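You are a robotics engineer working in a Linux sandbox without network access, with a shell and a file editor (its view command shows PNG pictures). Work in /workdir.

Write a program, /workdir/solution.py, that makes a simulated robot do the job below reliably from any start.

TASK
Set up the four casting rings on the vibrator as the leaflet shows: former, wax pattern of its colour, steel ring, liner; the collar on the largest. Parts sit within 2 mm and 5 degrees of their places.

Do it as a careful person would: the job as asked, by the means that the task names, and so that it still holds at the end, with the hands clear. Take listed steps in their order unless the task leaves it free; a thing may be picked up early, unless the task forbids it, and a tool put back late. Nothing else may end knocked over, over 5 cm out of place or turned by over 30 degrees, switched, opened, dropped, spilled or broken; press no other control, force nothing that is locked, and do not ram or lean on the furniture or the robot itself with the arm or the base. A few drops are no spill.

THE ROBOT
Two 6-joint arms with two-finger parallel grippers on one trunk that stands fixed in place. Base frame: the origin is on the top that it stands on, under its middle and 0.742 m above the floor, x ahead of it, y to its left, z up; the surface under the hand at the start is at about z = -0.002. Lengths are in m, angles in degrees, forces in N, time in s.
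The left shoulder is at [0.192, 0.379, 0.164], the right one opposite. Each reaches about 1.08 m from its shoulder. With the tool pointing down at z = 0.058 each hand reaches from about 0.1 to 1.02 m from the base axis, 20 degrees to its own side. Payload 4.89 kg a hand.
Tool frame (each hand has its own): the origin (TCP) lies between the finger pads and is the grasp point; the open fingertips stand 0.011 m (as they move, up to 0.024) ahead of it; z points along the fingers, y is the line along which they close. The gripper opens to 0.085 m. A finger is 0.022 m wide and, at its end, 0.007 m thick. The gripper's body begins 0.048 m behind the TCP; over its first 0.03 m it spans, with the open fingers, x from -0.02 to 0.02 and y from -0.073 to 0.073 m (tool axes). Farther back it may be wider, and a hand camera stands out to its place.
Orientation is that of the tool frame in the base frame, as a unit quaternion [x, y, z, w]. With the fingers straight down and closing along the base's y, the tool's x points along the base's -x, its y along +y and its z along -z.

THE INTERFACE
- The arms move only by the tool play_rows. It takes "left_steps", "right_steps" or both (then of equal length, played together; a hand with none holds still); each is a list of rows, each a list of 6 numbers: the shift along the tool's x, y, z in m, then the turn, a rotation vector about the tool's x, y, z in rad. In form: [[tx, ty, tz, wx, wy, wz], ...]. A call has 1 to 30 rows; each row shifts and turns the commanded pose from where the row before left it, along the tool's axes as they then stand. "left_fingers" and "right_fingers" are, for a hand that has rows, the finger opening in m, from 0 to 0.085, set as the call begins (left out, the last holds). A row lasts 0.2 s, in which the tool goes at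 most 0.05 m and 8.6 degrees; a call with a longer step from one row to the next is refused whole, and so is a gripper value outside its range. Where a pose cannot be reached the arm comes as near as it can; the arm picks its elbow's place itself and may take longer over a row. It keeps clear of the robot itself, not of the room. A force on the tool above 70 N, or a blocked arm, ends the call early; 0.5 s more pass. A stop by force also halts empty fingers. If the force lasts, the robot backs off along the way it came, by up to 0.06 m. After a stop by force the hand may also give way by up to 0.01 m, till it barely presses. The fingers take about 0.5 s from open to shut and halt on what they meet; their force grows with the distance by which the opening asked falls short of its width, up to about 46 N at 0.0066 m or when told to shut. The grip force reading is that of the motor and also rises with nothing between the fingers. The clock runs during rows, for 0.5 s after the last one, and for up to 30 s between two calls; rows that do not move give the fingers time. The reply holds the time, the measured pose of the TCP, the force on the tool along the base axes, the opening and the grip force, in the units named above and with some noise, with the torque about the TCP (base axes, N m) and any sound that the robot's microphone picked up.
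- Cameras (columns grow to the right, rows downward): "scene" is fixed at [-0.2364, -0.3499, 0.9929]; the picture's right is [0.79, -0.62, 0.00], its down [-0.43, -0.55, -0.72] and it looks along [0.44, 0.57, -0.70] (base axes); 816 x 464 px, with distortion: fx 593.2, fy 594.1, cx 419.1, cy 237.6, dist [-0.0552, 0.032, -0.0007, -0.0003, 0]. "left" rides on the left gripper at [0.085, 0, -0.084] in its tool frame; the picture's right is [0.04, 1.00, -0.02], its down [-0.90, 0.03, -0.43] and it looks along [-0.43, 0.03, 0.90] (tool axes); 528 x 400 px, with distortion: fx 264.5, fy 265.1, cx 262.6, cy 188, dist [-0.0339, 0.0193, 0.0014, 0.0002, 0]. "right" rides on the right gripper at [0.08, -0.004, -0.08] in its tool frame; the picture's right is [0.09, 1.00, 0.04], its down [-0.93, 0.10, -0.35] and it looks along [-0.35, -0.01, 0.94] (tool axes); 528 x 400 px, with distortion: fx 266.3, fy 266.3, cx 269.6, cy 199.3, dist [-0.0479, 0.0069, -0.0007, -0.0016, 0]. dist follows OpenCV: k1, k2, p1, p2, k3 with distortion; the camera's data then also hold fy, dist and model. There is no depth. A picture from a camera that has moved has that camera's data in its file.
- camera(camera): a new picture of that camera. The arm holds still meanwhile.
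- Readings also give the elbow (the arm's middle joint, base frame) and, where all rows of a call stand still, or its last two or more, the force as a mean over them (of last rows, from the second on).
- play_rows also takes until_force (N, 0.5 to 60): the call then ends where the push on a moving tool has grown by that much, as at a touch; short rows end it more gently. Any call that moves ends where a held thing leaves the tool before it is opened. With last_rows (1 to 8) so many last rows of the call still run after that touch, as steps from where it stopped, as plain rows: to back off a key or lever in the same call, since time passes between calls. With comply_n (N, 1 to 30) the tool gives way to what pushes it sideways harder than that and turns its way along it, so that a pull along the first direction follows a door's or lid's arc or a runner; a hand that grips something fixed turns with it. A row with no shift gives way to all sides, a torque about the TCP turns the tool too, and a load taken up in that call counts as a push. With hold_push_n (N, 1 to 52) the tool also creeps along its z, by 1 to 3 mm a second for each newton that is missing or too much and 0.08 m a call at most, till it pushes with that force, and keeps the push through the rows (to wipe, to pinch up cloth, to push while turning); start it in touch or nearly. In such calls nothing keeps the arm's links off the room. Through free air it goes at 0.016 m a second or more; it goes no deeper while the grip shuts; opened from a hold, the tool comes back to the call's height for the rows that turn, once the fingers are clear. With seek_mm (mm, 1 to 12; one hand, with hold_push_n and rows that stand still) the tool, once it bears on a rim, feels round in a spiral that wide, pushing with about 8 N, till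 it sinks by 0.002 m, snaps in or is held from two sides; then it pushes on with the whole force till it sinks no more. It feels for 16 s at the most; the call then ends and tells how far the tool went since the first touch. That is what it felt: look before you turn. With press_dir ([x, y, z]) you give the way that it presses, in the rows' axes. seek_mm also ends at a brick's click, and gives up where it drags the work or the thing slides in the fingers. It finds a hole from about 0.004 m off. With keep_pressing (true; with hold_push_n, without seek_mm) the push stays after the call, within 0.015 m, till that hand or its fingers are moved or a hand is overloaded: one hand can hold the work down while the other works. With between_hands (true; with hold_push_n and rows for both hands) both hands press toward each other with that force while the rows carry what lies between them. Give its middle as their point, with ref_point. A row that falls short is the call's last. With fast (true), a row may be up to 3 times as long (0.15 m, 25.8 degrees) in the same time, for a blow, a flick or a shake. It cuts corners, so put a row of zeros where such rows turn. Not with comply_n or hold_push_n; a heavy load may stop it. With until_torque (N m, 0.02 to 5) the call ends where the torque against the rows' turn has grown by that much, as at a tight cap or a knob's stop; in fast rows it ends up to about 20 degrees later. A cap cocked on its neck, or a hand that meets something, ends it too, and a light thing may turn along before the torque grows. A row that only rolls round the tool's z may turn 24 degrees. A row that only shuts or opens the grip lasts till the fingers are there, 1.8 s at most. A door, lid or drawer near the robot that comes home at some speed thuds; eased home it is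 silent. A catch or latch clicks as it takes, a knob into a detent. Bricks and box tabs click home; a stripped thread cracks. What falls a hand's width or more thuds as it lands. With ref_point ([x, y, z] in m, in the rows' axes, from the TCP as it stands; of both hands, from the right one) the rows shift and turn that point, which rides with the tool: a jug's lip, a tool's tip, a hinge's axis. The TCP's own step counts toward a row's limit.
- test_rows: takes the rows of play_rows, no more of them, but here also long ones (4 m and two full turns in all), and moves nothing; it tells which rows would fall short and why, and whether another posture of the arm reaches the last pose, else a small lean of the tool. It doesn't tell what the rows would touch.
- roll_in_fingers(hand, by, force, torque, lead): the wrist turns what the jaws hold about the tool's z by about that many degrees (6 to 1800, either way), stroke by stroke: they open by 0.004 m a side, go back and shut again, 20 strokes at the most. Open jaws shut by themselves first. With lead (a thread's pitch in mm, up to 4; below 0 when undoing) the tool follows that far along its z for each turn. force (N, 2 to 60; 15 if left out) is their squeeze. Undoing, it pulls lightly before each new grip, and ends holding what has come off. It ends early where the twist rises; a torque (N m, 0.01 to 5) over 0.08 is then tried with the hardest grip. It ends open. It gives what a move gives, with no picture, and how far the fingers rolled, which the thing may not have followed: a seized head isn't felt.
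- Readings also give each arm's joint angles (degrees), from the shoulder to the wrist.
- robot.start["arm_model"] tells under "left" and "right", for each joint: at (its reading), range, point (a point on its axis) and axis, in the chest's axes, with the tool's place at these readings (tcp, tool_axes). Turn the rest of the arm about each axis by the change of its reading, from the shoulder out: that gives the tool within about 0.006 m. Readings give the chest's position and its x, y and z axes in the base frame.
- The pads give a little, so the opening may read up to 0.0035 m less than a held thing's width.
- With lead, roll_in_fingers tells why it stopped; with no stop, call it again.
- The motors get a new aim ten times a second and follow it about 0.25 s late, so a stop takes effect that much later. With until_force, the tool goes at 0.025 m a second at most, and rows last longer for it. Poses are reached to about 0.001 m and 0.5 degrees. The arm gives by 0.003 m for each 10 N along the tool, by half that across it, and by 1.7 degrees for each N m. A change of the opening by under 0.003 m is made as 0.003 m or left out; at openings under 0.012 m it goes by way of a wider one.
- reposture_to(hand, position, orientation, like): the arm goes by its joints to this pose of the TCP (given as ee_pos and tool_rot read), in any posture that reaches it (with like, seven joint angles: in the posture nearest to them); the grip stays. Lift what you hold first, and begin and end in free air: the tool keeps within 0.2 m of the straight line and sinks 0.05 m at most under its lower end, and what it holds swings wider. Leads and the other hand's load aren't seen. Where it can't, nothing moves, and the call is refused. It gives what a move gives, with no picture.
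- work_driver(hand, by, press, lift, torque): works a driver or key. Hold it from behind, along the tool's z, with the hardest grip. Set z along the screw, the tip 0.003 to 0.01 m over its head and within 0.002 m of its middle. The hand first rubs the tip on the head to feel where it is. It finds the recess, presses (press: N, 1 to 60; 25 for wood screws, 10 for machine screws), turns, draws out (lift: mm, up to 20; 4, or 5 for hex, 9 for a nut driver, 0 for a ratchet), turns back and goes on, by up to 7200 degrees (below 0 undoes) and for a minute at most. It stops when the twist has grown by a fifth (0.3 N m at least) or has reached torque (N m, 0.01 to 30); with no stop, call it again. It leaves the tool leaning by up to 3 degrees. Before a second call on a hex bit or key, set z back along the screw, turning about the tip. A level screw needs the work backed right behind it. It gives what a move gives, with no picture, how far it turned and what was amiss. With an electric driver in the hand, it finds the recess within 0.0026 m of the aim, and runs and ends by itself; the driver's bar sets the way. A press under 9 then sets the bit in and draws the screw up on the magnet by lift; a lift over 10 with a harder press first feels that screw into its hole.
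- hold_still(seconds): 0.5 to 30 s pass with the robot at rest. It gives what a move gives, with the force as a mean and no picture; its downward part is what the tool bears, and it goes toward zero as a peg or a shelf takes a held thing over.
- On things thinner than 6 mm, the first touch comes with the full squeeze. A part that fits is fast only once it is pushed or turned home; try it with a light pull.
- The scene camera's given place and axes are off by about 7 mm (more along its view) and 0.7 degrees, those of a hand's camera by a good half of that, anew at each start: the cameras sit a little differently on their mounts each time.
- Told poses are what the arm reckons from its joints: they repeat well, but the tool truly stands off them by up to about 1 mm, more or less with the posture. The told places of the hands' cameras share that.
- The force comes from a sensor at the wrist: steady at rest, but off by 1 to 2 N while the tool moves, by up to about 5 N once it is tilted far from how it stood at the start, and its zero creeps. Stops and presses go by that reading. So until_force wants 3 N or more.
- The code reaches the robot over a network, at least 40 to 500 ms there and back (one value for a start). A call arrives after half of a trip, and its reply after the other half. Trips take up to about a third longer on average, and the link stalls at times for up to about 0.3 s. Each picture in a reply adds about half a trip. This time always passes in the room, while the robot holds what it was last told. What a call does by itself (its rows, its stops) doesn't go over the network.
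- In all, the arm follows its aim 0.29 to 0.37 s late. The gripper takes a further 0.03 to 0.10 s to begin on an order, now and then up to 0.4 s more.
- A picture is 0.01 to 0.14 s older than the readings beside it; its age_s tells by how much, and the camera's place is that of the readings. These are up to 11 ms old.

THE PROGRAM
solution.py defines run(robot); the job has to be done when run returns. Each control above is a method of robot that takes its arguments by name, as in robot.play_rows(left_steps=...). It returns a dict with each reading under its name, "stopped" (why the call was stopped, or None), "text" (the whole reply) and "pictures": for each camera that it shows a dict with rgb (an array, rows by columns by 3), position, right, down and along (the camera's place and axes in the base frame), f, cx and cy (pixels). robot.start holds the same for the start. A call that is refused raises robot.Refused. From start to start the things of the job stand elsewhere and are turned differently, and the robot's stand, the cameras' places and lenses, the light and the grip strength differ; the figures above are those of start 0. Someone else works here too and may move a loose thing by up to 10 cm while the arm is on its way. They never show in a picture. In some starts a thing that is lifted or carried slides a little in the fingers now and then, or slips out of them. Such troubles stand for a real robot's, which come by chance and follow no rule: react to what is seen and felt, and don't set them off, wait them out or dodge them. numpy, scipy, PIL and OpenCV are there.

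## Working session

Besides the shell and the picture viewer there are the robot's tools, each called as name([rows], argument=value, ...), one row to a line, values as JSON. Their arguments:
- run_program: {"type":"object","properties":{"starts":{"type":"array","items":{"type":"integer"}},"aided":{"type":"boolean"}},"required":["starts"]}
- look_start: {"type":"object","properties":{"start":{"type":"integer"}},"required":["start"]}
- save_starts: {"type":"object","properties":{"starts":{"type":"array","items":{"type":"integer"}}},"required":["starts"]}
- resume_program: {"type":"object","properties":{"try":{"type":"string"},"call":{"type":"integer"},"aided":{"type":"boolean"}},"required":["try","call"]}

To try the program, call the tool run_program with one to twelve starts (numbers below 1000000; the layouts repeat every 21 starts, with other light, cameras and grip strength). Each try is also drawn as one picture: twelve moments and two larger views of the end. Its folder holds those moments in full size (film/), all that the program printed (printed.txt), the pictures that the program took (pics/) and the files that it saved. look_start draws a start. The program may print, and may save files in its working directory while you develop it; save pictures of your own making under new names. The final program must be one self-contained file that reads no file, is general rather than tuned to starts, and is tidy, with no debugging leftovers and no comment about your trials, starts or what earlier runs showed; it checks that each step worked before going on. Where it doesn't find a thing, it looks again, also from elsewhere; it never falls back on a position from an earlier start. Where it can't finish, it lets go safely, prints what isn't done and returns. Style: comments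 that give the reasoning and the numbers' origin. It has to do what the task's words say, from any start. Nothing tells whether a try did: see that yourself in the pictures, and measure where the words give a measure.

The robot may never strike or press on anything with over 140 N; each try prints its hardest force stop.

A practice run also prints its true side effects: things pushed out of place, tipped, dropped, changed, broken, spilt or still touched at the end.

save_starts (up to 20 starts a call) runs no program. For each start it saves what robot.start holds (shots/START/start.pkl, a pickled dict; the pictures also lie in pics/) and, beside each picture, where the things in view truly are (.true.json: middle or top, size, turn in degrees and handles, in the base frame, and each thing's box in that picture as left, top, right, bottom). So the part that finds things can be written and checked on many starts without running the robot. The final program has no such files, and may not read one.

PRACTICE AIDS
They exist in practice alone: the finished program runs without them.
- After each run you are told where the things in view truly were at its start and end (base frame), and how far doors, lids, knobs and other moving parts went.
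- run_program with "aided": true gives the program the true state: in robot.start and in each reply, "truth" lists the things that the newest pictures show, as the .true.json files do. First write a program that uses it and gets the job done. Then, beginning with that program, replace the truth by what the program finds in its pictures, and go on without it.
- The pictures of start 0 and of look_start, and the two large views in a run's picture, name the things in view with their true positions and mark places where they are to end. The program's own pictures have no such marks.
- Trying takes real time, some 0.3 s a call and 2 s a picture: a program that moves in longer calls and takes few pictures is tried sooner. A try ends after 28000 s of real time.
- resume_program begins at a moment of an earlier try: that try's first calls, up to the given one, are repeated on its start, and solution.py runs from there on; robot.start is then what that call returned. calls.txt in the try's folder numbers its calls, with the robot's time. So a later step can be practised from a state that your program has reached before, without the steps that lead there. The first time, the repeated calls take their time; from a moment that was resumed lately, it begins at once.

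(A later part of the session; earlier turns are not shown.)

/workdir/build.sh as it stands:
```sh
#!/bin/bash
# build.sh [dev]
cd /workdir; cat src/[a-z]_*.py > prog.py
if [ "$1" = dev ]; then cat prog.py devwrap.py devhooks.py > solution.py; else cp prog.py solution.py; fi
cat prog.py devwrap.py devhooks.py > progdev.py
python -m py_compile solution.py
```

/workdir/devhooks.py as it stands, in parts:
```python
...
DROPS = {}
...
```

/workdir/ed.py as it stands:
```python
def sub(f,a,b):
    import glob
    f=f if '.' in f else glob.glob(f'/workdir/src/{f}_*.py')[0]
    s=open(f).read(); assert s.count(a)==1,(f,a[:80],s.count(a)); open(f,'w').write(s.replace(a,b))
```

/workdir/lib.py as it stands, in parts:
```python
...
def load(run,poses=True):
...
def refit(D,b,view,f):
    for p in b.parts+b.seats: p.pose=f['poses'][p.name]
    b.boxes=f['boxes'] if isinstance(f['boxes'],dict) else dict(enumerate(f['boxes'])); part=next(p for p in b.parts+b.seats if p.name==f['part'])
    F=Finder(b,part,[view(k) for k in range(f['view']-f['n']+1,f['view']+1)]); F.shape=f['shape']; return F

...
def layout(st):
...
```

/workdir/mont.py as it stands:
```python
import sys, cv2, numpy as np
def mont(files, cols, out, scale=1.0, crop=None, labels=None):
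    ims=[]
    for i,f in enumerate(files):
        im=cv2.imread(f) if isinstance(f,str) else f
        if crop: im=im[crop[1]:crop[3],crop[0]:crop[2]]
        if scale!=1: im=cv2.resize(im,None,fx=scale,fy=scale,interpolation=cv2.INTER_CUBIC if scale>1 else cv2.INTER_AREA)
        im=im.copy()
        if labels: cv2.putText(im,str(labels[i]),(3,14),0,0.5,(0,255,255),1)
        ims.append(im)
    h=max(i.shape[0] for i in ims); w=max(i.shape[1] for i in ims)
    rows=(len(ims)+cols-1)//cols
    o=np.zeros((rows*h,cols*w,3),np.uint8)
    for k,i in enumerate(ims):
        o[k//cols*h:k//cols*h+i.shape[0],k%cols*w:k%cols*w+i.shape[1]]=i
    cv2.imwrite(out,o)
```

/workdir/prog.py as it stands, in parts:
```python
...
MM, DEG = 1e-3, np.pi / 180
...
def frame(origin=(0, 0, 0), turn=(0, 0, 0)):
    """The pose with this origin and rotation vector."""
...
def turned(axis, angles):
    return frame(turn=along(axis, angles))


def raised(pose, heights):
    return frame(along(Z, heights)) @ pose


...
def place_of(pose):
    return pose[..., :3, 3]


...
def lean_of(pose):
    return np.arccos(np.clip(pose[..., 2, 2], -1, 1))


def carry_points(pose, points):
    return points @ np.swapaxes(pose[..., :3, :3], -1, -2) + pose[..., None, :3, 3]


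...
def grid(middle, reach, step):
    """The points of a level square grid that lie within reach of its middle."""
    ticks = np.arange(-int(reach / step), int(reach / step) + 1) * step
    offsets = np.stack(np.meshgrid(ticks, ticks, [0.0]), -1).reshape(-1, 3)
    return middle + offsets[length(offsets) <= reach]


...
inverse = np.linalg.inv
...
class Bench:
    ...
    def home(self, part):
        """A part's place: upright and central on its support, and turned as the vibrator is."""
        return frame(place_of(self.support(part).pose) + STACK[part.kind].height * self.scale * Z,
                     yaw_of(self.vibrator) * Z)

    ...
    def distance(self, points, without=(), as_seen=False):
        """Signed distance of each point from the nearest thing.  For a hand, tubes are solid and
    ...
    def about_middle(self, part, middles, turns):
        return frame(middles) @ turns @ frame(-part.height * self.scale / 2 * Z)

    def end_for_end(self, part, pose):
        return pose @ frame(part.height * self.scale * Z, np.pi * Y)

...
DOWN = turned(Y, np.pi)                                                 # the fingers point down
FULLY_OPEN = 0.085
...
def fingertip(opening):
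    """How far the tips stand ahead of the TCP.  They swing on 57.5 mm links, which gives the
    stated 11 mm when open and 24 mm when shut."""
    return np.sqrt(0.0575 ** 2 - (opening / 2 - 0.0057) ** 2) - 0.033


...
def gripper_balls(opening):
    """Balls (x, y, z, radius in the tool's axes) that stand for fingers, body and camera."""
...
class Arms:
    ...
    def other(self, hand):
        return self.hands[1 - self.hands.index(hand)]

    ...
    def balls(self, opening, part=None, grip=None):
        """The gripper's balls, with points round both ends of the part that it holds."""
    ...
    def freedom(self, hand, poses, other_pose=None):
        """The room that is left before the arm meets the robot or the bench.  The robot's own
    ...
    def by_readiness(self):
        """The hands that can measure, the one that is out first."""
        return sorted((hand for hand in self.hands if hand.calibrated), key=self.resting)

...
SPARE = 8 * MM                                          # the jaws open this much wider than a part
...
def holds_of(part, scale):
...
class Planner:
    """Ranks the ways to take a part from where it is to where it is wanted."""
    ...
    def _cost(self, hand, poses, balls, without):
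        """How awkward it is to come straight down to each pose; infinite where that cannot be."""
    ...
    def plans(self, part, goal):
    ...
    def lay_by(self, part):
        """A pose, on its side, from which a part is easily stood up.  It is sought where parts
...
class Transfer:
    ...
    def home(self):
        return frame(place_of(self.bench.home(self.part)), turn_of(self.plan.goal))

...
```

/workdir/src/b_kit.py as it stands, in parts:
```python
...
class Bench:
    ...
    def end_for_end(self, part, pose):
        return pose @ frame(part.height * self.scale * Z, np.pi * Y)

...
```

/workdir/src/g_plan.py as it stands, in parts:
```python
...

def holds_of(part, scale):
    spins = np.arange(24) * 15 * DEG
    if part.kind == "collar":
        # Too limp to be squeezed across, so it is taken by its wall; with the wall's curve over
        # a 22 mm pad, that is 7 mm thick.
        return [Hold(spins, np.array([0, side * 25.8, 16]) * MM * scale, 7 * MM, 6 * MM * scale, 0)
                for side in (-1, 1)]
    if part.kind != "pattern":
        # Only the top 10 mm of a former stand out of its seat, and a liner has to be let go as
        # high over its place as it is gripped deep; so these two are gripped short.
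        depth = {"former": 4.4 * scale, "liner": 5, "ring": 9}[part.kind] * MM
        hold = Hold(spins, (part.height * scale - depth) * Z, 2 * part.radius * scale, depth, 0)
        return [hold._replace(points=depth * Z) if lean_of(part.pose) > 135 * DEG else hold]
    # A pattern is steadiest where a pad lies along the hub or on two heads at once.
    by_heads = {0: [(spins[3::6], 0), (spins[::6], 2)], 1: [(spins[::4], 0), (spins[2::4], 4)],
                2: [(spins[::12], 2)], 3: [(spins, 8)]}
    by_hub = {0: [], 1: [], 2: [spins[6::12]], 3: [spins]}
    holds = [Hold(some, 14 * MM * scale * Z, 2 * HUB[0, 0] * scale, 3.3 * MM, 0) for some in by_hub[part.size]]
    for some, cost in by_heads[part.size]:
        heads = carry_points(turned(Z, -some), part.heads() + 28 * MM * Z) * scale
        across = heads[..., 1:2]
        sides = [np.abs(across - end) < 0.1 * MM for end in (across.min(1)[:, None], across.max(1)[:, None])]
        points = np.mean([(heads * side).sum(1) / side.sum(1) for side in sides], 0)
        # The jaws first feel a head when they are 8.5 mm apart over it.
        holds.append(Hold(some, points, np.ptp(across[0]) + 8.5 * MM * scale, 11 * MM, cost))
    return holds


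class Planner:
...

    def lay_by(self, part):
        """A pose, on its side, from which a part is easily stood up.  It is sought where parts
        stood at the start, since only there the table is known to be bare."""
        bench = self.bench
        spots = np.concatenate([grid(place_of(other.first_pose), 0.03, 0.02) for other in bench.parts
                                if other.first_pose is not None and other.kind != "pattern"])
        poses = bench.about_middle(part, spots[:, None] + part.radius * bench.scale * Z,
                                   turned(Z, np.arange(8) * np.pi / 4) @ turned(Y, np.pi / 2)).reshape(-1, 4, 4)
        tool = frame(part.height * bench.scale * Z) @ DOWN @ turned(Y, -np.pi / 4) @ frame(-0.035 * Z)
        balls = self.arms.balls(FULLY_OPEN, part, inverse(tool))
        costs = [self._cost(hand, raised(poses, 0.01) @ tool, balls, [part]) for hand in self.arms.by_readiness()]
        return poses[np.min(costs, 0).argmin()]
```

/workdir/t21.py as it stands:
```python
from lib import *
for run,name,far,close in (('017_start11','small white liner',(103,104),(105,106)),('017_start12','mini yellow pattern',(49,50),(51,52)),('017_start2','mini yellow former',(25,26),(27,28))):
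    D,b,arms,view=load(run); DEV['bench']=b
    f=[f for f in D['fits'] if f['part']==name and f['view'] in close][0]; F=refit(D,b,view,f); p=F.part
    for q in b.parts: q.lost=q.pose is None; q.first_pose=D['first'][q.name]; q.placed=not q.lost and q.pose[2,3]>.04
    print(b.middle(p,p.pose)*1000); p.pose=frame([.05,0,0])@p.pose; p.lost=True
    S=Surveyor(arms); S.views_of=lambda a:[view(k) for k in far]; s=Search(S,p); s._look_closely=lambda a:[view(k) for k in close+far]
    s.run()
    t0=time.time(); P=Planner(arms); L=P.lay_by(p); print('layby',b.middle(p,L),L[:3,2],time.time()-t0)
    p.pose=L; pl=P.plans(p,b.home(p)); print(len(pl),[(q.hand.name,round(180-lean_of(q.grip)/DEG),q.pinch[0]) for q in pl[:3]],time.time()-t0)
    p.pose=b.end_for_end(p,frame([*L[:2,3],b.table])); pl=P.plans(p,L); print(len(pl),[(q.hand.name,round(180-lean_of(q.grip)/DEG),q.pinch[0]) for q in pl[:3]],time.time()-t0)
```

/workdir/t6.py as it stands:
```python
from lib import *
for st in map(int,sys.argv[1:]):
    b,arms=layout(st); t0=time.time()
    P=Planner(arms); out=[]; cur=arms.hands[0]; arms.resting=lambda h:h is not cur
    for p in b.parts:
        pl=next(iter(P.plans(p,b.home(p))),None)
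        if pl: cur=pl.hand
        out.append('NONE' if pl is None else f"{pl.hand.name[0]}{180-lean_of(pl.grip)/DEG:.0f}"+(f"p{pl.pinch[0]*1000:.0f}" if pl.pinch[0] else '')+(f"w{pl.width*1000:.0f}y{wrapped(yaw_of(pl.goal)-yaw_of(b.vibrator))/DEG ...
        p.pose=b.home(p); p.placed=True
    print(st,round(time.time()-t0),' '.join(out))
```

```bash
cd /workdir && export OMP_NUM_THREADS=1 && cat > t22.py <<'E'
from lib import *
b,arms=layout(12); P=Planner(arms)
def show(p,poses,hold,T,pin):
  for aside in (-pin[0],pin[0]):
    pinch=np.array([aside*MM,0,fingertip(hold.width)-pin[1]*MM])
    tools = (turned(Z, hold.spins) @ frame(hold.points) @ DOWN @ turned(Y, T[:, None]) @ frame(-pinch)); balls=gripper_balls(hold.width+SPARE)
    print(aside,T/DEG)
    for pose in poses:
        g=(b.distance(carry_points(pose@tools,balls[:,:3]),[p])-balls[:,3]); k=g.min(-1).argmax(1); g=g[np.arange(len(T)),k]; print((g.min(-1)*1000).round(1),g.argmin(-1),np.isfinite(P._cost(arms.hands[0],pose@tools,balls,[p])).sum(1))
p=b.parts[0]; L=P.lay_by(p); p.pose=b.end_for_end(p,p.pose); show(p,(p.pose,L),holds_of(p,b.scale)[-1],np.array([-145,-135,-125,125,135,145])*DEG,(7,3))
for p in b.parts[:4]: p.pose=b.home(p); p.placed=True
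p=b.parts[4]; L=P.lay_by(p); p.pose=L; show(p,(L,b.home(p)),holds_of(p,b.scale)[-1],np.array([-55,-45,-35,35,45,55])*DEG,(8.4,1.7))
print(len(P.plans(p,b.home(p))))
E
python t22.py
```

```text
-7 [-145. -135. -125.  125.  135.  145.]
[  6.2   0.7  -4.8 -18.8  -6.2  -2.6] [14 25 25 34 34 30] [4 0 0 0 0 0]
[-32.1 -37.3 -14.1  13.6  -3.7 -20.3] [34 34 34 32 32 32] [0 0 0 1 0 0]
7 [-145. -135. -125.  125.  135.  145.]
[-2.6 -5.4 -8.7 -7.3  0.7  6.2] [28 28 30 34 13  5] [0 0 0 0 0 2]
[-40.7 -29.7  -7.8   5.5 -13.6 -30.7] [34 34 34 32 32 32] [0 0 0 0 0 0]
-8.4 [-55. -45. -35.  35.  45.  55.]
[  2.6   2.4   1.3 -22.7  -9.5  -7.1] [ 0  0 11 34  5  4] [1 1 1 0 0 0]
[ 6.4  8.4 10.7 20.4 20.2 20.2] [4 4 4 0 0 0] [ 7  9 11 16 14 14]
8.4 [-55. -45. -35.  35.  45.  55.]
[ -7.1  -9.5 -14.1  -9.2   2.4   2.6] [ 0  0 11 34  5  4] [0 0 0 0 1 1]
[20.2 20.2 20.4 10.7  8.4  6.4] [4 4 4 0 0 0] [ 7  9 12 15 14 14]
117
```

```bash
cd /workdir && export OMP_NUM_THREADS=1 && cat > t24.py <<'E'
from lib import *
for f in sorted(glob.glob(f'runs/{sys.argv[1]}*/log.pkl')):
    D=pickle.load(open(f,'rb')); grab=None; last=None
    for i,(n,kw,o) in enumerate(D['calls']):
        if n!='play_rows' or not isinstance(o,dict): continue
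        h='left' if 'left_steps' in kw else 'right'
        if h+'_fingers' in kw: grab=o
        if 'left the tool' in (o['stopped'] or ''): print(f.split('/')[1],i,'w',grab[h+'_grip_width'],'after',round(o['time']-grab['time'],1),'s moved',((np.array(o[h+'_ee_pos'])-grab[h+'_ee_pos'])*1000).round(),'F',o[h+'_grasp_force'])
E
python t24.py '01[3467]'; cat >> t21.py <<'E'
E
cat > t22.py <<'E'
from lib import *
D,b,arms,view=load('017_start12'); name='mini yellow pattern'
f=[f for f in D['fits'] if f['part']==name and f['view']==51][0]; F=refit(D,b,view,f); p=F.part
for q in b.parts: q.lost=q.pose is None; q.first_pose=D['first'][q.name]; q.placed=not q.lost and q.pose[2,3]>.04
P=Planner(arms); L=P.lay_by(p); p.pose=L; print(L[:3,3]*1000,b.table,len(P.plans(p,b.home(p))), [round(q.first_pose[2,3]*1000,1) for q in b.parts])
hold=holds_of(p,b.scale)[-1]; pinch=np.array([-8.4*MM,0,fingertip(hold.width)-1.7*MM]);T=np.array([-55,-45,-35])*DEG
tools = (turned(Z, hold.spins) @ frame(hold.points) @ DOWN @ turned(Y, T[:, None]) @ frame(-pinch)); balls=gripper_balls(hold.width+SPARE)
g=(b.distance(carry_points(L@tools[:,0],balls[:,:3]),[p])-balls[:,3]); print(g.min(-1)*1000,g.argmin(-1),[arms.freedom(h,raised(L@tools[:,0],np.array([0,.05,.1])[:,None]))*1000 for h in arms.hands])
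E
python t22.py
```

```text
016_start11 109 w 0.0359 after 0.0 s moved [0. 0. 0.] F 7.8
016_start11 279 w 0.0421 after 1.8 s moved [-1. -0. 14.] F 0.0
016_start11 489 w 0.0447 after 0.0 s moved [0. 0. 0.] F 0.9
016_start11 742 w 0.0551 after 0.0 s moved [0. 0. 0.] F 5.5
016_start6 108 w 0.0352 after 0.0 s moved [0. 0. 0.] F 4.0
016_start6 109 w 0.0352 after 1.4 s moved [-0.  0. 11.] F 7.7
016_start6 134 w 0.0345 after 0.0 s moved [0. 0. 0.] F 8.0
016_start6 318 w 0.0352 after 9.1 s moved [ -37. -161.   77.] F 0.1
016_start6 343 w 0.0413 after 0.0 s moved [0. 0. 0.] F 14.2
016_start6 344 w 0.0413 after 1.4 s moved [ 0. -0. 15.] F 0.1
016_start6 369 w 0.0408 after 0.0 s moved [0. 0. 0.] F 10.7
016_start6 615 w 0.0525 after 0.0 s moved [0. 0. 0.] F 11.0
016_start6 616 w 0.0525 after 1.1 s moved [0. 0. 8.] F 3.1
016_start6 641 w 0.0535 after 0.0 s moved [0. 0. 0.] F 5.6
016_start6 795 w 0.0367 after 5.2 s moved [113.  84. 113.] F 0.0
017_start11 110 w 0.0359 after 0.0 s moved [0. 0. 0.] F 7.6
017_start11 144 w 0.0416 after 0.0 s moved [0. 0. 0.] F 10.4
017_start11 180 w 0.0481 after 0.0 s moved [0. 0. 0.] F 9.1
017_start11 181 w 0.0481 after 0.8 s moved [-0. -0.  0.] F 10.2
017_start11 217 w 0.0549 after 0.0 s moved [0. 0. 0.] F 12.6
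017_start11 218 w 0.0549 after 0.9 s moved [0. 0. 0.] F 7.3
[349.49 179.51   2.6 ] -0.002636567198404928 0 [np.float64(-2.6), np.float64(-2.6), np.float64(-2.6), np.float64(-2.6), np.float64(8.8), np.float64(8.8), np.float64(8.8), np.float64(8.8), np.float64(-2.6), np.float64(-2.6), np.float64(-2.6), np.float64(-2.6), np.float64(-2.6), np.float64(-2.6), np.float64(-2.6), np.float64(-2.6), np.float64(-2.6)]
[-11.31 -10.01  -8.31] [22 22 22] [array([[ 65.16,  59.84,  37.43],
       [100.  , 100.  ,  79.46],
       [100.  , 100.  ,  91.53]]), array([[-15.39, -16.13, -17.47],
       [-15.39, -16.13, -17.47],
       [-15.39, -16.13, -17.47]])]
```

```bash
cd /workdir && export OMP_NUM_THREADS=1 && python - <<'E'
from ed import sub
sub('g','''        tool = frame(part.height * bench.scale * Z) @ DOWN @ turned(Y, -np.pi / 4) @ frame(-0.035 * Z)
        balls = self.arms.balls(FULLY_OPEN, part, inverse(tool))
        costs = [self._cost(hand, raised(poses, 0.01) @ tool, balls, [part]) for hand in self.arms.by_readiness()]
        return poses[np.min(costs, 0).argmin()]''','''        # There has to be room for a hand that comes at 45 degrees to either end.
        opening = 2 * part.radius * bench.scale + 2 * SPARE
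        tool = frame(part.height * bench.scale * Z) @ DOWN @ turned(Y, -np.pi / 4) @ frame(-fingertip(opening) * Z)
        balls = self.arms.balls(opening, part, inverse(tool))
        costs = [sum(self._cost(hand, raised(end, 5 * MM) @ tool, balls, [part])
                     for end in (poses, bench.end_for_end(part, poses))) for hand in self.arms.by_readiness()]
        return poses[np.min(costs, 0).argmin()]''')
E
sed -i "s/^DROPS = .*/DROPS = dict(former=.3, pattern=.45, ring=.25, liner=.3, collar=.3)/" devhooks.py; bash build.sh dev; python t21.py 2>&1 | grep -v -E "measure|SEARCH" | cut -c1-150
```

```text
[448.03 181.37  21.38]
layby [0.27 0.52 0.02] [1. 0. 0.] 0.4859488010406494
0 [] 7.522162675857544
0 [] 12.320935010910034
[354.81 557.31  24.04]
layby [0.29 0.48 0.  ] [1. 0. 0.] 0.6609909534454346
42 [('left', 55, np.float64(0.008400000000000001)), ('left', 55, np.float64(-0.008400000000000001)), ('left', 55, np.float64(0.0075))] 8.8299489021301
0 [] 15.671452045440674
[264.5  475.96   0.15]
layby [0.29 0.48 0.01] [1. 0. 0.] 0.6641604900360107
0 [] 4.582785606384277
0 [] 8.144533157348633
```

```bash
cd /workdir && export OMP_NUM_THREADS=1 && sed -i 's/return pose @ frame(part.height \* self.scale \* Z, np.pi \* Y)/return pose @ frame(part.height * self.scale * Z, np.pi * X)/' src/b_kit.py; bash build.sh dev; python t21.py 2>&1 | grep -v -E "measure|SEARCH" | cut -c1-150
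```

```text
[448.03 181.37  21.38]
layby [0.27 0.52 0.02] [1. 0. 0.] 1.250990390777588
0 [] 10.13185739517212
0 [] 15.8319411277771
[354.81 557.31  24.04]
layby [0.29 0.48 0.  ] [1. 0. 0.] 1.3039300441741943
42 [('left', 55, np.float64(0.008400000000000001)), ('left', 55, np.float64(-0.008400000000000001)), ('left', 55, np.float64(0.0075))] 9.7474391460418
0 [] 17.22519040107727
[264.5  475.96   0.15]
layby [0.29 0.48 0.01] [1. 0. 0.] 1.3914804458618164
0 [] 5.535625219345093
0 [] 9.294168472290039
```

```bash
cd /workdir && export OMP_NUM_THREADS=1 && grep -n -A2 "def end_for_end" src/b_kit.py; cat > t22.py <<'E'
from lib import *
b,arms=layout(12); P=Planner(arms); old=P._cost
def c(hand,poses,balls,w):
    r=old(hand,poses,balls,w); g=b.distance(carry_points(poses,balls[:,:3]),w)-balls[:,3]; k=g.min(-1).argmax()
    print(hand.name,np.isfinite(r).sum(),r.shape,(180-lean_of(poses[0])/DEG),g[k].min(),g[k].argmin()); return r
P._cost=c; print(P.lay_by(b.parts[0]))
E
python t22.py
```

```text
235:    def end_for_end(self, part, pose):
236-        return pose @ frame(part.height * self.scale * Z, np.pi * X)
237-
left 12 (936,) 44.99999999999997 0.005000000000000009 35
left 12 (936,) 45.0 0.005000000000000002 46
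right 5 (936,) 44.99999999999997 0.005000000000000009 35
right 5 (936,) 45.0 0.005000000000000002 46
[[ 0.    0.    1.    0.28]
 [ 0.    1.    0.    0.48]
 [-1.    0.    0.    0.02]
 [ 0.    0.    0.    1.  ]]
```

```bash
cd /workdir && export OMP_NUM_THREADS=1 && python - <<'E'
s=open('src/g_plan.py').read()
s=s[:s.index('    def lay_by')]+'''    def lay_by(self, part):
        """A pose, on its side, from which a part is easily stood up.  It is sought well within
        the patch where the kit was laid out, since only there all things on the table are known."""
        bench = self.bench
        kit = np.array([place_of(inverse(bench.vibrator) @ other.first_pose) for other in bench.parts
                        if other.first_pose is not None])
        spots = grid(np.zeros(3), 0.3, 0.018)
        inside = ((spots > kit.min(0) + 0.04 * Y) & (spots < kit.max(0) - 0.04 * Y))[:, :2].all(1)
        spots = carry_points(bench.vibrator, spots[inside]) + part.radius * bench.scale * Z
        turns = turned(Z, np.arange(12) * 30 * DEG) @ turned(Y, np.pi / 2)
        poses = bench.about_middle(part, spots[:, None], turns).reshape(-1, 4, 4)
        # A hand has to come to its top at 45 degrees, and to its foot too if that is up now.
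        ends = [poses] + [bench.end_for_end(part, poses)] * is_upside_down(part.pose)
        opening = 2 * part.radius * bench.scale + 2 * SPARE
        tool = frame(part.height * bench.scale * Z) @ DOWN @ turned(Y, -np.pi / 4) @ frame(-fingertip(opening) * Z)
        balls = self.arms.balls(opening, part, inverse(tool))
        costs = sum(np.min([self._cost(hand, raised(end, 5 * MM) @ tool, balls, [part])
                            for hand in self.arms.by_readiness()], 0).clip(0, 1000) for end in ends)
        return poses[costs.argmin()]
'''
s=s.replace('if lean_of(part.pose) > 135 * DEG else','if is_upside_down(part.pose) else').replace('def holds_of','''def is_upside_down(pose):
    return bool(lean_of(pose) > 135 * DEG)


def holds_of''')
open('src/g_plan.py','w').write(s)
E
bash build.sh dev; python t21.py 2>&1 | grep -v -E "measure|SEARCH" | cut -c1-150
```

```text
[448.03 181.37  21.38]
layby [0.2  0.18 0.02] [-0. -1.  0.] 3.0473921298980713
688 [('left', 45, np.float64(0.0)), ('left', 55, np.float64(0.0)), ('left', 45, np.float64(0.0))] 12.710299015045166
49 [('left', 115, np.float64(0.004)), ('left', 115, np.float64(0.004)), ('left', 115, np.float64(0.004))] 18.54253053665161
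[354.81 557.31  24.04]
layby [0.27 0.2  0.  ] [-0. -1.  0.] 2.8419370651245117
239 [('left', 45, np.float64(0.008400000000000001)), ('left', 45, np.float64(0.0075)), ('left', 45, np.float64(-0.008400000000000001))] 11.57903718948
0 [] 19.014820098876953
[264.5  475.96   0.15]
layby [0.19 0.17 0.01] [-0. -1.  0.] 3.126332998275757
403 [('left', 45, np.float64(-0.007)), ('left', 45, np.float64(0.007)), ('right', 45, np.float64(0.007))] 7.008452415466309
20 [('right', 115, np.float64(-0.007)), ('right', 115, np.float64(-0.004)), ('right', 115, np.float64(-0.007))] 10.514556884765625
```

run_program(starts=[16,11,17,18,19,20,7,9], aided=true)

```text
start 16: the program ran to its end; ended at 1651 s after 1117 calls; force stops 0; side effects: wj pattern small was dropped, not set down; picture: runs/018_start16/film.png
truly, at the start (base frame, m): red rubber former middle [0.347, 0.527, 0.001], turned -85.0 degrees; red wax pattern middle [0.262, 0.591, 0.019], turned -87.0 degrees; large casting ring middle [0.452, 0.3, 0.018], turned -71.0 degrees; large ring liner middle [0.301, 0.198, 0.017], turned -87.0 degrees; blue wax pattern middle [0.342, 0.593, 0.019], turned -87.0 degrees; medium casting ring middle [0.278, 0.259, 0.017], turned -85.0 degrees; medium ring liner middle [0.37, 0.171, 0.015], turned -77.0 degrees; green rubber former middle [0.423, 0.503, 0.001], turned -87.0 degrees; green wax pattern middle [0.222, 0.589, 0.019], turned -87.0 degrees; small casting ring middle [0.156, 0.244, 0.015], turned -107.0 degrees; small ring liner middle [0.439, 0.189, 0.014], turned -109.0 degrees; yellow wax pattern middle [0.302, 0.592, 0.019], turned -87.0 degrees; mini casting ring middle [0.379, 0.254, 0.014], turned -90.0 degrees; mini ring liner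 middle [0.223, 0.206, 0.012], turned -111.0 degrees; orange overflow collar middle [0.422, 0.58, 0.002], turned -165.0 degrees; gold crown middle [0.367, 0.068, -0.004], turned -87.0 degrees
truly, at the end (base frame, m): red rubber former middle [0.34, 0.437, 0.059], turned -85.0 degrees; red wax pattern middle [0.339, 0.437, 0.076], turned -87.0 degrees; large casting ring middle [0.34, 0.437, 0.083], turned -71.0 degrees; large ring liner middle [0.34, 0.436, 0.081], turned -86.0 degrees; blue rubber former middle [0.344, 0.352, 0.059], turned -91.0 degrees; blue wax pattern middle [0.344, 0.35, 0.076], turned -87.0 degrees; medium casting ring middle [0.344, 0.351, 0.081], turned 156.0 degrees; medium ring liner middle [0.344, 0.351, 0.08], turned -77.0 degrees; green rubber former middle [0.259, 0.432, 0.059], turned -87.0 degrees; green wax pattern middle [0.243, 0.491, 0.007], turned -86.0 degrees; small casting ring middle [0.156, 0.244, 0.015], turned -107.0 degrees; small ring liner middle [0.439, 0.189, 0.014], turned -109.0 degrees; yellow rubber former middle [0.264, 0.348, 0.059], turned -171.0 degrees; yellow wax pattern middle [0.264, 0.348, 0.076], turned -87.0 degrees; mini casting ring middle [0.264, 0.348, 0.078], turned -88.0 degrees; mini ring liner middle [0.264, 0.348, 0.077], turned -108.0 degrees

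start 11: the program ran to its end; ended at 797 s after 611 calls; force stops 0; side effects: none; picture: runs/018_start11/film.png
truly, at the start (base frame, m): red rubber former middle [0.394, 0.522, 0.008], turned -92.0 degrees; red wax pattern middle [0.312, 0.591, 0.027], turned -92.0 degrees; large casting ring middle [0.459, 0.308, 0.026], turned -77.0 degrees; large ring liner middle [0.323, 0.174, 0.025], turned -99.0 degrees; blue rubber former middle [0.199, 0.468, 0.008], turned -80.0 degrees; blue wax pattern middle [0.393, 0.586, 0.027], turned -92.0 degrees; medium casting ring middle [0.32, 0.258, 0.025], turned -98.0 degrees; medium ring liner middle [0.399, 0.196, 0.023], turned -99.0 degrees; green rubber former middle [0.461, 0.432, 0.008], turned -88.0 degrees; green wax pattern middle [0.271, 0.593, 0.027], turned -92.0 degrees; small casting ring middle [0.186, 0.367, 0.023], turned -117.0 degrees; small ring liner middle [0.443, 0.127, 0.022], turned -114.0 degrees; yellow rubber former middle [0.294, 0.537, 0.008], turned -89.0 degrees; yellow wax pattern middle [0.352, 0.589, 0.027], turned -92.0 degrees; mini casting ring middle [0.388, 0.258, 0.022], turned -101.0 degrees; mini ring liner middle [0.234, 0.256, 0.02], turned -70.0 degrees
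truly, at the end (base frame, m): red rubber former middle [0.376, 0.431, 0.068], turned -92.0 degrees; red wax pattern middle [0.433, 0.441, 0.015], turned -63.0 degrees; large casting ring middle [0.459, 0.308, 0.026], turned -77.0 degrees; large ring liner middle [0.323, 0.174, 0.025], turned -99.0 degrees; blue rubber former middle [0.373, 0.345, 0.068], turned -112.0 degrees; blue wax pattern middle [0.373, 0.343, 0.085], turned -93.0 degrees; medium casting ring middle [0.32, 0.258, 0.025], turned -98.0 degrees; medium ring liner middle [0.399, 0.196, 0.023], turned -99.0 degrees; green rubber former middle [0.294, 0.435, 0.068], turned -89.0 degrees; green wax pattern middle [0.295, 0.435, 0.085], turned -94.0 degrees; small casting ring middle [0.186, 0.367, 0.023], turned -117.0 degrees; small ring liner middle [0.443, 0.127, 0.022], turned -114.0 degrees; yellow rubber former middle [0.291, 0.348, 0.068], turned -92.0 degrees; yellow wax pattern middle [0.292, 0.349, 0.085], turned -93.0 degrees; mini ring liner middle [0.234, 0.256, 0.02], turned -70.0 degrees; orange overflow collar middle [0.473, 0.528, 0.01], turned 174.0 degrees
CRASH

start 17: the program ran to its end; ended at 1919 s after 1431 calls; force stops 0; side effects: wj pattern medium on the floor; picture: runs/018_start17/film.png
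truly, at the start (base frame, m): red rubber former middle [0.373, 0.497, 0.002], turned -84.0 degrees; red wax pattern middle [0.302, 0.572, 0.02], turned -92.0 degrees; large casting ring middle [0.467, 0.293, 0.019], turned -58.0 degrees; large ring liner middle [0.312, 0.17, 0.018], turned -94.0 degrees; blue rubber former middle [0.183, 0.477, 0.002], turned -79.0 degrees; blue wax pattern middle [0.379, 0.568, 0.02], turned -92.0 degrees; medium casting ring middle [0.323, 0.243, 0.018], turned -97.0 degrees; medium ring liner middle [0.411, 0.169, 0.016], turned -106.0 degrees; green rubber former middle [0.446, 0.453, 0.002], turned -95.0 degrees; green wax pattern middle [0.264, 0.573, 0.02], turned -92.0 degrees; small casting ring middle [0.193, 0.292, 0.016], turned -111.0 degrees; small ring liner middle [0.47, 0.193, 0.015], turned -105.0 degrees; yellow wax pattern middle [0.34, 0.571, 0.02], turned -92.0 degrees; mini casting ring middle [0.462, 0.367, 0.015], turned -67.0 degrees; mini ring liner middle [0.169, 0.235, 0.013], turned -115.0 degrees; orange overflow collar middle [0.512, 0.573, 0.004], turned 171.0 degrees
truly, at the end (base frame, m): red rubber former middle [0.366, 0.41, 0.058], turned -84.0 degrees; large casting ring middle [0.367, 0.411, 0.08], turned -56.0 degrees; large ring liner middle [0.367, 0.411, 0.079], turned -93.0 degrees; blue rubber former middle [0.364, 0.329, 0.058], turned -78.0 degrees; medium casting ring middle [0.323, 0.243, 0.018], turned -97.0 degrees; medium ring liner middle [0.411, 0.169, 0.016], turned -106.0 degrees; green rubber former middle [0.289, 0.413, 0.058], turned -95.0 degrees; small casting ring middle [0.289, 0.413, 0.078], turned -111.0 degrees; small ring liner middle [0.29, 0.413, 0.076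], turned -105.0 degrees; yellow rubber former middle [0.287, 0.332, 0.058], turned -95.0 degrees; mini casting ring middle [0.287, 0.332, 0.076], turned -67.0 degrees; mini ring liner middle [0.287, 0.333, 0.075], turned -116.0 degrees; orange overflow collar middle [0.502, -0.11, 0.021], turned 98.0 degrees; plaster vibrator middle [0.326, 0.371, 0.023], turned -92.0 degrees; gold crown middle [0.368, 0.088, -0.002], turned -92.0 degrees; gold crown middle [0.367, 0.043, -0.002], turned -92.0 degrees
CRASH

start 18: the program ran to its end; ended at 1902 s after 1331 calls; force stops 0; side effects: none; picture: runs/018_start18/film.png
truly, at the start (base frame, m): red rubber former middle [0.416, 0.491, 0.005], turned -94.0 degrees; red wax pattern middle [0.348, 0.556, 0.022], turned -96.0 degrees; large casting ring middle [0.491, 0.228, 0.021], turned -79.0 degrees; large ring liner middle [0.221, 0.243, 0.02], turned -83.0 degrees; blue rubber former middle [0.232, 0.437, 0.005], turned -77.0 degrees; blue wax pattern middle [0.423, 0.547, 0.022], turned -96.0 degrees; medium casting ring middle [0.347, 0.229, 0.02], turned -81.0 degrees; medium ring liner middle [0.408, 0.113, 0.019], turned -70.0 degrees; green rubber former middle [0.502, 0.411, 0.005], turned -94.0 degrees; green wax pattern middle [0.31, 0.561, 0.022], turned -96.0 degrees; small casting ring middle [0.214, 0.311, 0.019], turned -105.0 degrees; small ring liner middle [0.485, 0.14, 0.017], turned -133.0 degrees; yellow rubber former middle [0.266, 0.507, 0.005], turned -67.0 degrees; yellow wax pattern middle [0.385, 0.552, 0.022], turned -96.0 degrees; mini casting ring middle [0.417, 0.201, 0.017], turned -121.0 degrees; mini ring liner middle [0.174, 0.183, 0.016], turned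 -119.0 degrees
truly, at the end (base frame, m): red rubber former middle [0.396, 0.39, 0.059], turned -95.0 degrees; red wax pattern middle [0.396, 0.39, 0.076], turned -97.0 degrees; large casting ring middle [0.396, 0.39, 0.082], turned -80.0 degrees; large ring liner middle [0.396, 0.39, 0.08], turned -83.0 degrees; blue rubber former middle [0.387, 0.312, 0.059], turned -78.0 degrees; blue wax pattern middle [0.387, 0.31, 0.075], turned -96.0 degrees; medium casting ring middle [0.388, 0.312, 0.08], turned -81.0 degrees; medium ring liner middle [0.387, 0.311, 0.079], turned -70.0 degrees; green rubber former middle [0.279, 0.185, 0.017], turned 30.0 degrees; green wax pattern middle [0.31, 0.561, 0.022], turned -96.0 degrees; small casting ring middle [0.214, 0.311, 0.019], turned -105.0 degrees; small ring liner middle [0.485, 0.14, 0.017], turned -133.0 degrees; yellow rubber former middle [0.313, 0.32, 0.059], turned -68.0 degrees; yellow wax pattern middle [0.313, 0.32, 0.075], turned -97.0 degrees; mini casting ring middle [0.313, 0.32, 0.077], turned -162.0 degrees; orange overflow collar middle [0.395, 0.39, 0.11], turned 177.0 degrees

start 19: the program ran to its end; ended at 1624 s after 1173 calls; force stops 0; side effects: none; picture: runs/018_start19/film.png
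truly, at the start (base frame, m): red rubber former middle [0.409, 0.506, 0.009], turned -95.0 degrees; red wax pattern middle [0.331, 0.577, 0.026], turned -95.0 degrees; large casting ring middle [0.495, 0.311, 0.026], turned -84.0 degrees; large ring liner middle [0.31, 0.167, 0.024], turned -84.0 degrees; blue rubber former middle [0.197, 0.403, 0.009], turned -68.0 degrees; blue wax pattern middle [0.408, 0.569, 0.026], turned -95.0 degrees; medium casting ring middle [0.304, 0.255, 0.024], turned -113.0 degrees; medium ring liner middle [0.383, 0.172, 0.023], turned -127.0 degrees; green rubber former middle [0.48, 0.472, 0.009], turned -104.0 degrees; green wax pattern middle [0.292, 0.581, 0.026], turned -95.0 degrees; small casting ring middle [0.211, 0.24, 0.023], turned -117.0 degrees; small ring liner middle [0.472, 0.119, 0.022], turned -97.0 degrees; yellow rubber former middle [0.253, 0.533, 0.009], turned -101.0 degrees; yellow wax pattern middle [0.369, 0.574, 0.026], turned -95.0 degrees; mini casting ring middle [0.468, 0.241, 0.022], turned -79.0 degrees; mini ring liner middle [0.185, 0.169, 0.02], turned -108.0 degrees
truly, at the end (base frame, m): red rubber former middle [0.386, 0.413, 0.065], turned -95.0 degrees; red wax pattern middle [0.386, 0.413, 0.081], turned -95.0 degrees; large casting ring middle [0.386, 0.413, 0.088], turned -85.0 degrees; large ring liner middle [0.386, 0.413, 0.086], turned -84.0 degrees; blue rubber former middle [0.379, 0.332, 0.065], turned -70.0 degrees; blue wax pattern middle [0.379, 0.33, 0.081], turned -93.0 degrees; medium casting ring middle [0.38, 0.332, 0.086], turned -118.0 degrees; medium ring liner middle [0.38, 0.332, 0.085], turned -136.0 degrees; green rubber former middle [0.309, 0.419, 0.065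], turned -105.0 degrees; green wax pattern middle [0.309, 0.419, 0.081], turned -94.0 degrees; small casting ring middle [0.309, 0.42, 0.085], turned -116.0 degrees; small ring liner middle [0.309, 0.42, 0.083], turned -93.0 degrees; yellow rubber former middle [0.301, 0.338, 0.065], turned -96.0 degrees; yellow wax pattern middle [0.301, 0.338, 0.081], turned -94.0 degrees; mini casting ring middle [0.301, 0.339, 0.083], turned -82.0 degrees; mini ring liner middle [0.3, 0.339, 0.082], turned -106.0 degrees

start 20: the program ran to its end; ended at 1666 s after 1044 calls; force stops 0; side effects: none; picture: runs/018_start20/film.png
truly, at the start (base frame, m): red rubber former middle [0.445, 0.457, 0.005], turned -95.0 degrees; red wax pattern middle [0.381, 0.532, 0.023], turned -98.0 degrees; large casting ring middle [0.519, 0.228, 0.022], turned -94.0 degrees; large ring liner middle [0.347, 0.125, 0.021], turned -104.0 degrees; blue rubber former middle [0.262, 0.44, 0.005], turned -93.0 degrees; blue wax pattern middle [0.461, 0.519, 0.023], turned -98.0 degrees; medium casting ring middle [0.255, 0.352, 0.021], turned -104.0 degrees; medium ring liner middle [0.428, 0.116, 0.019], turned -83.0 degrees; green rubber former middle [0.532, 0.403, 0.005], turned -78.0 degrees; green wax pattern middle [0.34, 0.538, 0.023], turned -98.0 degrees; small casting ring middle [0.183, 0.297, 0.019], turned -95.0 degrees; small ring liner middle [0.504, 0.111, 0.018], turned -118.0 degrees; yellow rubber former middle [0.353, 0.462, 0.005], turned -86.0 degrees; yellow wax pattern middle [0.421, 0.526, 0.023], turned -98.0 degrees; mini casting ring middle [0.381, 0.189, 0.018], turned -120.0 degrees; mini ring liner middle [0.189, 0.143, 0.016], turned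 -102.0 degrees
truly, at the end (base frame, m): red rubber former middle [0.429, 0.367, 0.064], turned -98.0 degrees; red wax pattern middle [0.429, 0.367, 0.081], turned 81.0 degrees; large casting ring middle [0.429, 0.367, 0.088], turned -95.0 degrees; large ring liner middle [0.429, 0.367, 0.086], turned -104.0 degrees; blue rubber former middle [0.417, 0.281, 0.064], turned -93.0 degrees; blue wax pattern middle [0.416, 0.28, 0.081], turned -98.0 degrees; medium casting ring middle [0.417, 0.281, 0.086], turned -61.0 degrees; medium ring liner middle [0.416, 0.282, 0.085], turned -82.0 degrees; green rubber former middle [0.348, 0.379, 0.064], turned -80.0 degrees; green wax pattern middle [0.349, 0.378, 0.081], turned -99.0 degrees; small casting ring middle [0.348, 0.379, 0.085], turned -95.0 degrees; small ring liner middle [0.349, 0.379, 0.083], turned -118.0 degrees; yellow rubber former middle [0.336, 0.293, 0.064], turned -82.0 degrees; yellow wax pattern middle [0.336, 0.293, 0.081], turned -93.0 degrees; mini casting ring middle [0.336, 0.292, 0.083], turned -120.0 degrees; mini ring liner middle [0.336, 0.292, 0.082], turned -101.0 degrees

start 7: the program ran to its end; ended at 2431 s after 1639 calls; force stops 0; side effects: none; picture: runs/018_start7/film.png
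truly, at the start (base frame, m): red rubber former middle [0.482, 0.408, 0.009], turned -93.0 degrees; red wax pattern middle [0.333, 0.565, 0.027], turned -94.0 degrees; large casting ring middle [0.477, 0.219, 0.026], turned -104.0 degrees; large ring liner middle [0.306, 0.161, 0.025], turned -114.0 degrees; blue wax pattern middle [0.412, 0.559, 0.027], turned -94.0 degrees; medium casting ring middle [0.223, 0.35, 0.025], turned -87.0 degrees; medium ring liner middle [0.36, 0.227, 0.023], turned -77.0 degrees; green rubber former middle [0.437, 0.488, 0.009], turned -108.0 degrees; green wax pattern middle [0.294, 0.568, 0.027], turned -94.0 degrees; small casting ring middle [0.238, 0.251, 0.023], turned -98.0 degrees; small ring liner middle [0.463, 0.156, 0.022], turned -107.0 degrees; yellow rubber former middle [0.352, 0.503, 0.009], turned -112.0 degrees; yellow wax pattern middle [0.373, 0.563, 0.027], turned -94.0 degrees; mini casting ring middle [0.468, 0.307, 0.022], turned -88.0 degrees; mini ring liner middle [0.235, 0.151, 0.02], turned -78.0 degrees; orange overflow collar middle [0.505, 0.557, 0.01], turned 171.0 degrees
truly, at the end (base frame, m): red rubber former middle [0.393, 0.403, 0.066], turned -94.0 degrees; red wax pattern middle [0.393, 0.403, 0.083], turned -94.0 degrees; large casting ring middle [0.393, 0.403, 0.089], turned -106.0 degrees; large ring liner middle [0.393, 0.403, 0.088], turned -114.0 degrees; blue rubber former middle [0.388, 0.32, 0.066], turned -114.0 degrees; blue wax pattern middle [0.388, 0.318, 0.083], turned -94.0 degrees; medium casting ring middle [0.388, 0.32, 0.088], turned -71.0 degrees; medium ring liner middle [0.388, 0.319, 0.086], turned -76.0 degrees; green rubber former middle [0.314, 0.408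, 0.066], turned -108.0 degrees; green wax pattern middle [0.314, 0.408, 0.083], turned -95.0 degrees; small casting ring middle [0.314, 0.408, 0.086], turned -97.0 degrees; small ring liner middle [0.314, 0.408, 0.085], turned 173.0 degrees; yellow rubber former middle [0.309, 0.325, 0.066], turned -111.0 degrees; yellow wax pattern middle [0.309, 0.324, 0.083], turned -94.0 degrees; mini casting ring middle [0.309, 0.324, 0.085], turned -89.0 degrees; mini ring liner middle [0.309, 0.324, 0.083], turned -78.0 degrees

start 9: the program ran to its end; ended at 1867 s after 1237 calls; force stops 0; side effects: none; picture: runs/018_start9/film.png
truly, at the start (base frame, m): red rubber former middle [0.442, 0.473, 0.005], turned -98.0 degrees; red wax pattern middle [0.366, 0.549, 0.023], turned -98.0 degrees; large casting ring middle [0.492, 0.236, 0.023], turned -95.0 degrees; large ring liner middle [0.334, 0.141, 0.021], turned -93.0 degrees; blue rubber former middle [0.222, 0.503, 0.005], turned -82.0 degrees; blue wax pattern middle [0.447, 0.536, 0.023], turned -98.0 degrees; medium casting ring middle [0.336, 0.22, 0.021], turned -98.0 degrees; medium ring liner middle [0.406, 0.138, 0.02], turned -78.0 degrees; green rubber former middle [0.518, 0.428, 0.005], turned -70.0 degrees; green wax pattern middle [0.325, 0.555, 0.023], turned -98.0 degrees; small casting ring middle [0.229, 0.287, 0.02], turned -119.0 degrees; small ring liner middle [0.477, 0.098, 0.018], turned -105.0 degrees; yellow rubber former middle [0.238, 0.422, 0.005], turned -64.0 degrees; yellow wax pattern middle [0.406, 0.544, 0.023], turned -98.0 degrees; mini casting ring middle [0.419, 0.212, 0.018], turned -88.0 degrees; mini ring liner middle [0.21, 0.194, 0.017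], turned -133.0 degrees
truly, at the end (base frame, m): red rubber former middle [0.415, 0.383, 0.064], turned -98.0 degrees; large casting ring middle [0.415, 0.384, 0.088], turned -95.0 degrees; large ring liner middle [0.403, 0.017, 0.019], turned -138.0 degrees; blue rubber former middle [0.404, 0.299, 0.064], turned -81.0 degrees; blue wax pattern middle [0.473, 0.295, 0.001], turned -148.0 degrees; medium casting ring middle [0.336, 0.22, 0.021], turned -98.0 degrees; medium ring liner middle [0.406, 0.138, 0.02], turned -78.0 degrees; green rubber former middle [0.334, 0.396, 0.064], turned -70.0 degrees; small casting ring middle [0.335, 0.396, 0.085], turned -120.0 degrees; small ring liner middle [0.335, 0.395, 0.084], turned -104.0 degrees; yellow rubber former middle [0.322, 0.311, 0.064], turned -65.0 degrees; mini casting ring middle [0.322, 0.311, 0.084], turned -88.0 degrees; mini ring liner middle [0.322, 0.311, 0.082], turned -79.0 degrees; orange overflow collar middle [0.531, 0.522, 0.006], turned 172.0 degrees; sectioned model leaflet middle [0.607, -0.216, 0.133], turned -98.0 degrees; porcelain crown middle [0.36, -0.074, -0.001], turned -98.0 degrees
```

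```bash
cd /workdir
for s in 16 11 17 18; do echo "#### $s"; grep -E "^(The|scale|real|Not|All|Back|Look|Draw|  SEARCH|  PRACT|  REVIEW lost: \[')|Error|lean [1-9]+[0-9]*->" runs/018_start$s/out.txt | grep -v "slipped out" | uniq | cut -c1-130; done; grep -B8 Error runs/018_start1[17]/out.txt -h | grep File | cut -c1-150
```

```text
#### 16
scale 0.9978 table -0.0089 yaw 2.6 missing []
  PRACTICE DROP [422. 503.  39.]
  SEARCH#0 small green former True placed False [423. 506.  -1.] 0  T[423. 506.   1.] tilt 0 age 0 cpu 4
  PRACTICE DROP [310. 554.  68.]
  SEARCH#1 mini yellow pattern True placed False [310. 554.   7.] 0  T[310. 555.   7.] tilt 0 age 0 cpu 5
  PRACTICE DROP [243. 491.  77.]
  SEARCH#2 small green pattern True placed False [243. 490.   7.] 0  T[243. 491.   7.] tilt 0 age 0 cpu 7
The small green pattern: neither hand can get at it.
  PRACTICE DROP [371. 473.  81.]
  SEARCH#3 large red pattern True placed False [371. 472.  65.] 0  T[371. 473.  65.] tilt 1 age 0 cpu 10
  PRACTICE DROP [278. 258.  95.]
  SEARCH#4 medium steel ring True placed False [250. 232.  13.] 89  T[250. 232.  13.] tilt 90 age 0 cpu 8
== medium steel ring left w 43.5 tilt 65 pinch 0 lean 91->0 yaw 38->-72 call 770 t 1133.7
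The mini white liner: it is not where it was seen.
  SEARCH#5 mini white liner True placed False [210. 194.  12.] 0  T[211. 195.  12.] tilt 0 age 0 cpu 5
  PRACTICE DROP [211. 194.  42.]
  SEARCH#6 mini white liner True placed False [211. 195.  12.] 0  T[211. 195.  12.] tilt 0 age 0 cpu 5
The small green pattern: neither hand can get at it.
Not in place: small green pattern, small steel ring, small white liner.
real 1642 cpu 200 calls 1117 views 200
#### 11
scale 1.0181 table -0.0016 yaw -2.4 missing []
  SEARCH#0 mini yellow former True placed False [293. 537.   6.] 0  T[293. 537.   8.] tilt 0 age 0 cpu 3
  PRACTICE DROP [410. 471.  93.]
real 849 cpu 114 calls 611 views 115
#### 17
scale 0.9535 table -0.0068 yaw -1.5 missing []
The small green pattern: the jaws did not close on it.
  SEARCH#0 small green pattern True placed False [264. 573.  20.] 0  T[263. 573.  20.] tilt 0 age 0 cpu 7
  PRACTICE DROP [259. 421.  82.]
  SEARCH#1 small green pattern True placed False [259. 421.  64.] 0  T[260. 421.  64.] tilt 0 age 0 cpu 8
  PRACTICE DROP [379. 570.  60.]
The medium blue pattern: stopped in row 10 (left hand): the arm was blocked; the commanded pose is now the measured one.
  PRACTICE DROP [302. 572.  47.]
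  SEARCH#3 large red pattern True placed False [302. 572.  20.] 0  T[302. 572.  20.] tilt 0 age 0 cpu 10
The large steel ring: the large red former is not where it was seen.
  SEARCH#4 large steel ring True placed False [467. 293.  19.] 0  T[467. 293.  19.] tilt 0 age 0 cpu 6
The mini white liner: it does not sit right.
  SEARCH#5 mini white liner True placed True [287. 333.  74.] 0  T[287. 333.  75.] tilt 0 age 0 cpu 6
  PRACTICE DROP [389. 383. 120.]
The large orange collar: stopped in row 10 (left hand): the arm was blocked (hand on something outside); the commanded pose is now
real 1890 cpu 284 calls 1431 views 260
#### 18
scale 0.9343 table -0.0038 yaw -6.4 missing []
  PRACTICE DROP [429. 387.  74.]
  SEARCH#0 small green former True placed False [474. 384.   8.] 179  T[474. 384.   5.] tilt 180 age 0 cpu 8
== small green former left w 42.7 tilt 145 pinch 0 lean 179->90 yaw 119->-52 call 232 t 348.2
The small green former: it is not where it was seen.
The small green former: stopped in row 12 (left hand): the arm was blocked (hand on something outside); the commanded pose is now 
  PRACTICE DROP [444. 476.  69.]
  SEARCH#2 medium blue pattern True placed False [448. 493.   3.] 81  T[448. 492.   4.] tilt 82 age 0 cpu 9
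The medium blue pattern: neither hand can get at it.
The mini steel ring: stopped in row 12 (left hand): the arm was blocked (hand on something outside); the commanded pose is now the
  SEARCH#4 small green former True placed False [474. 384.   8.] 179  T[474. 384.   5.] tilt 180 age 0 cpu 4
== small green former left w 42.7 tilt 145 pinch 0 lean 179->90 yaw 120->-60 call 828 t 1175.4
The small green former: stopped in row 11 (left hand): the arm was blocked (hand on something outside); the commanded pose is now 
== medium blue pattern left w 18.9 tilt 45 pinch -8 lean 81->0 yaw 73->84 call 955 t 1346.2
  SEARCH#6 mini steel ring True placed False [452. 177.  11.] 90  T[452. 177.  10.] tilt 90 age 0 cpu 8
== mini steel ring left w 28.8 tilt 55 pinch 0 lean 90->0 yaw 144->114 call 1039 t 1471.5
The mini steel ring: it is not where it was seen.
  SEARCH#7 mini steel ring True placed False [452. 177.  11.] 89  T[452. 177.  10.] tilt 90 age 0 cpu 7
== mini steel ring left w 28.8 tilt 65 pinch 0 lean 91->0 yaw -36->-81 call 1086 t 1544.3
The small green former: stopped in row 17 (right hand): the arm was blocked (forearm on something outside); the commanded pose is 
Not in place: small green former, small green pattern, small steel ring, small white liner.
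real 1946 cpu 267 calls 1331 views 260
```

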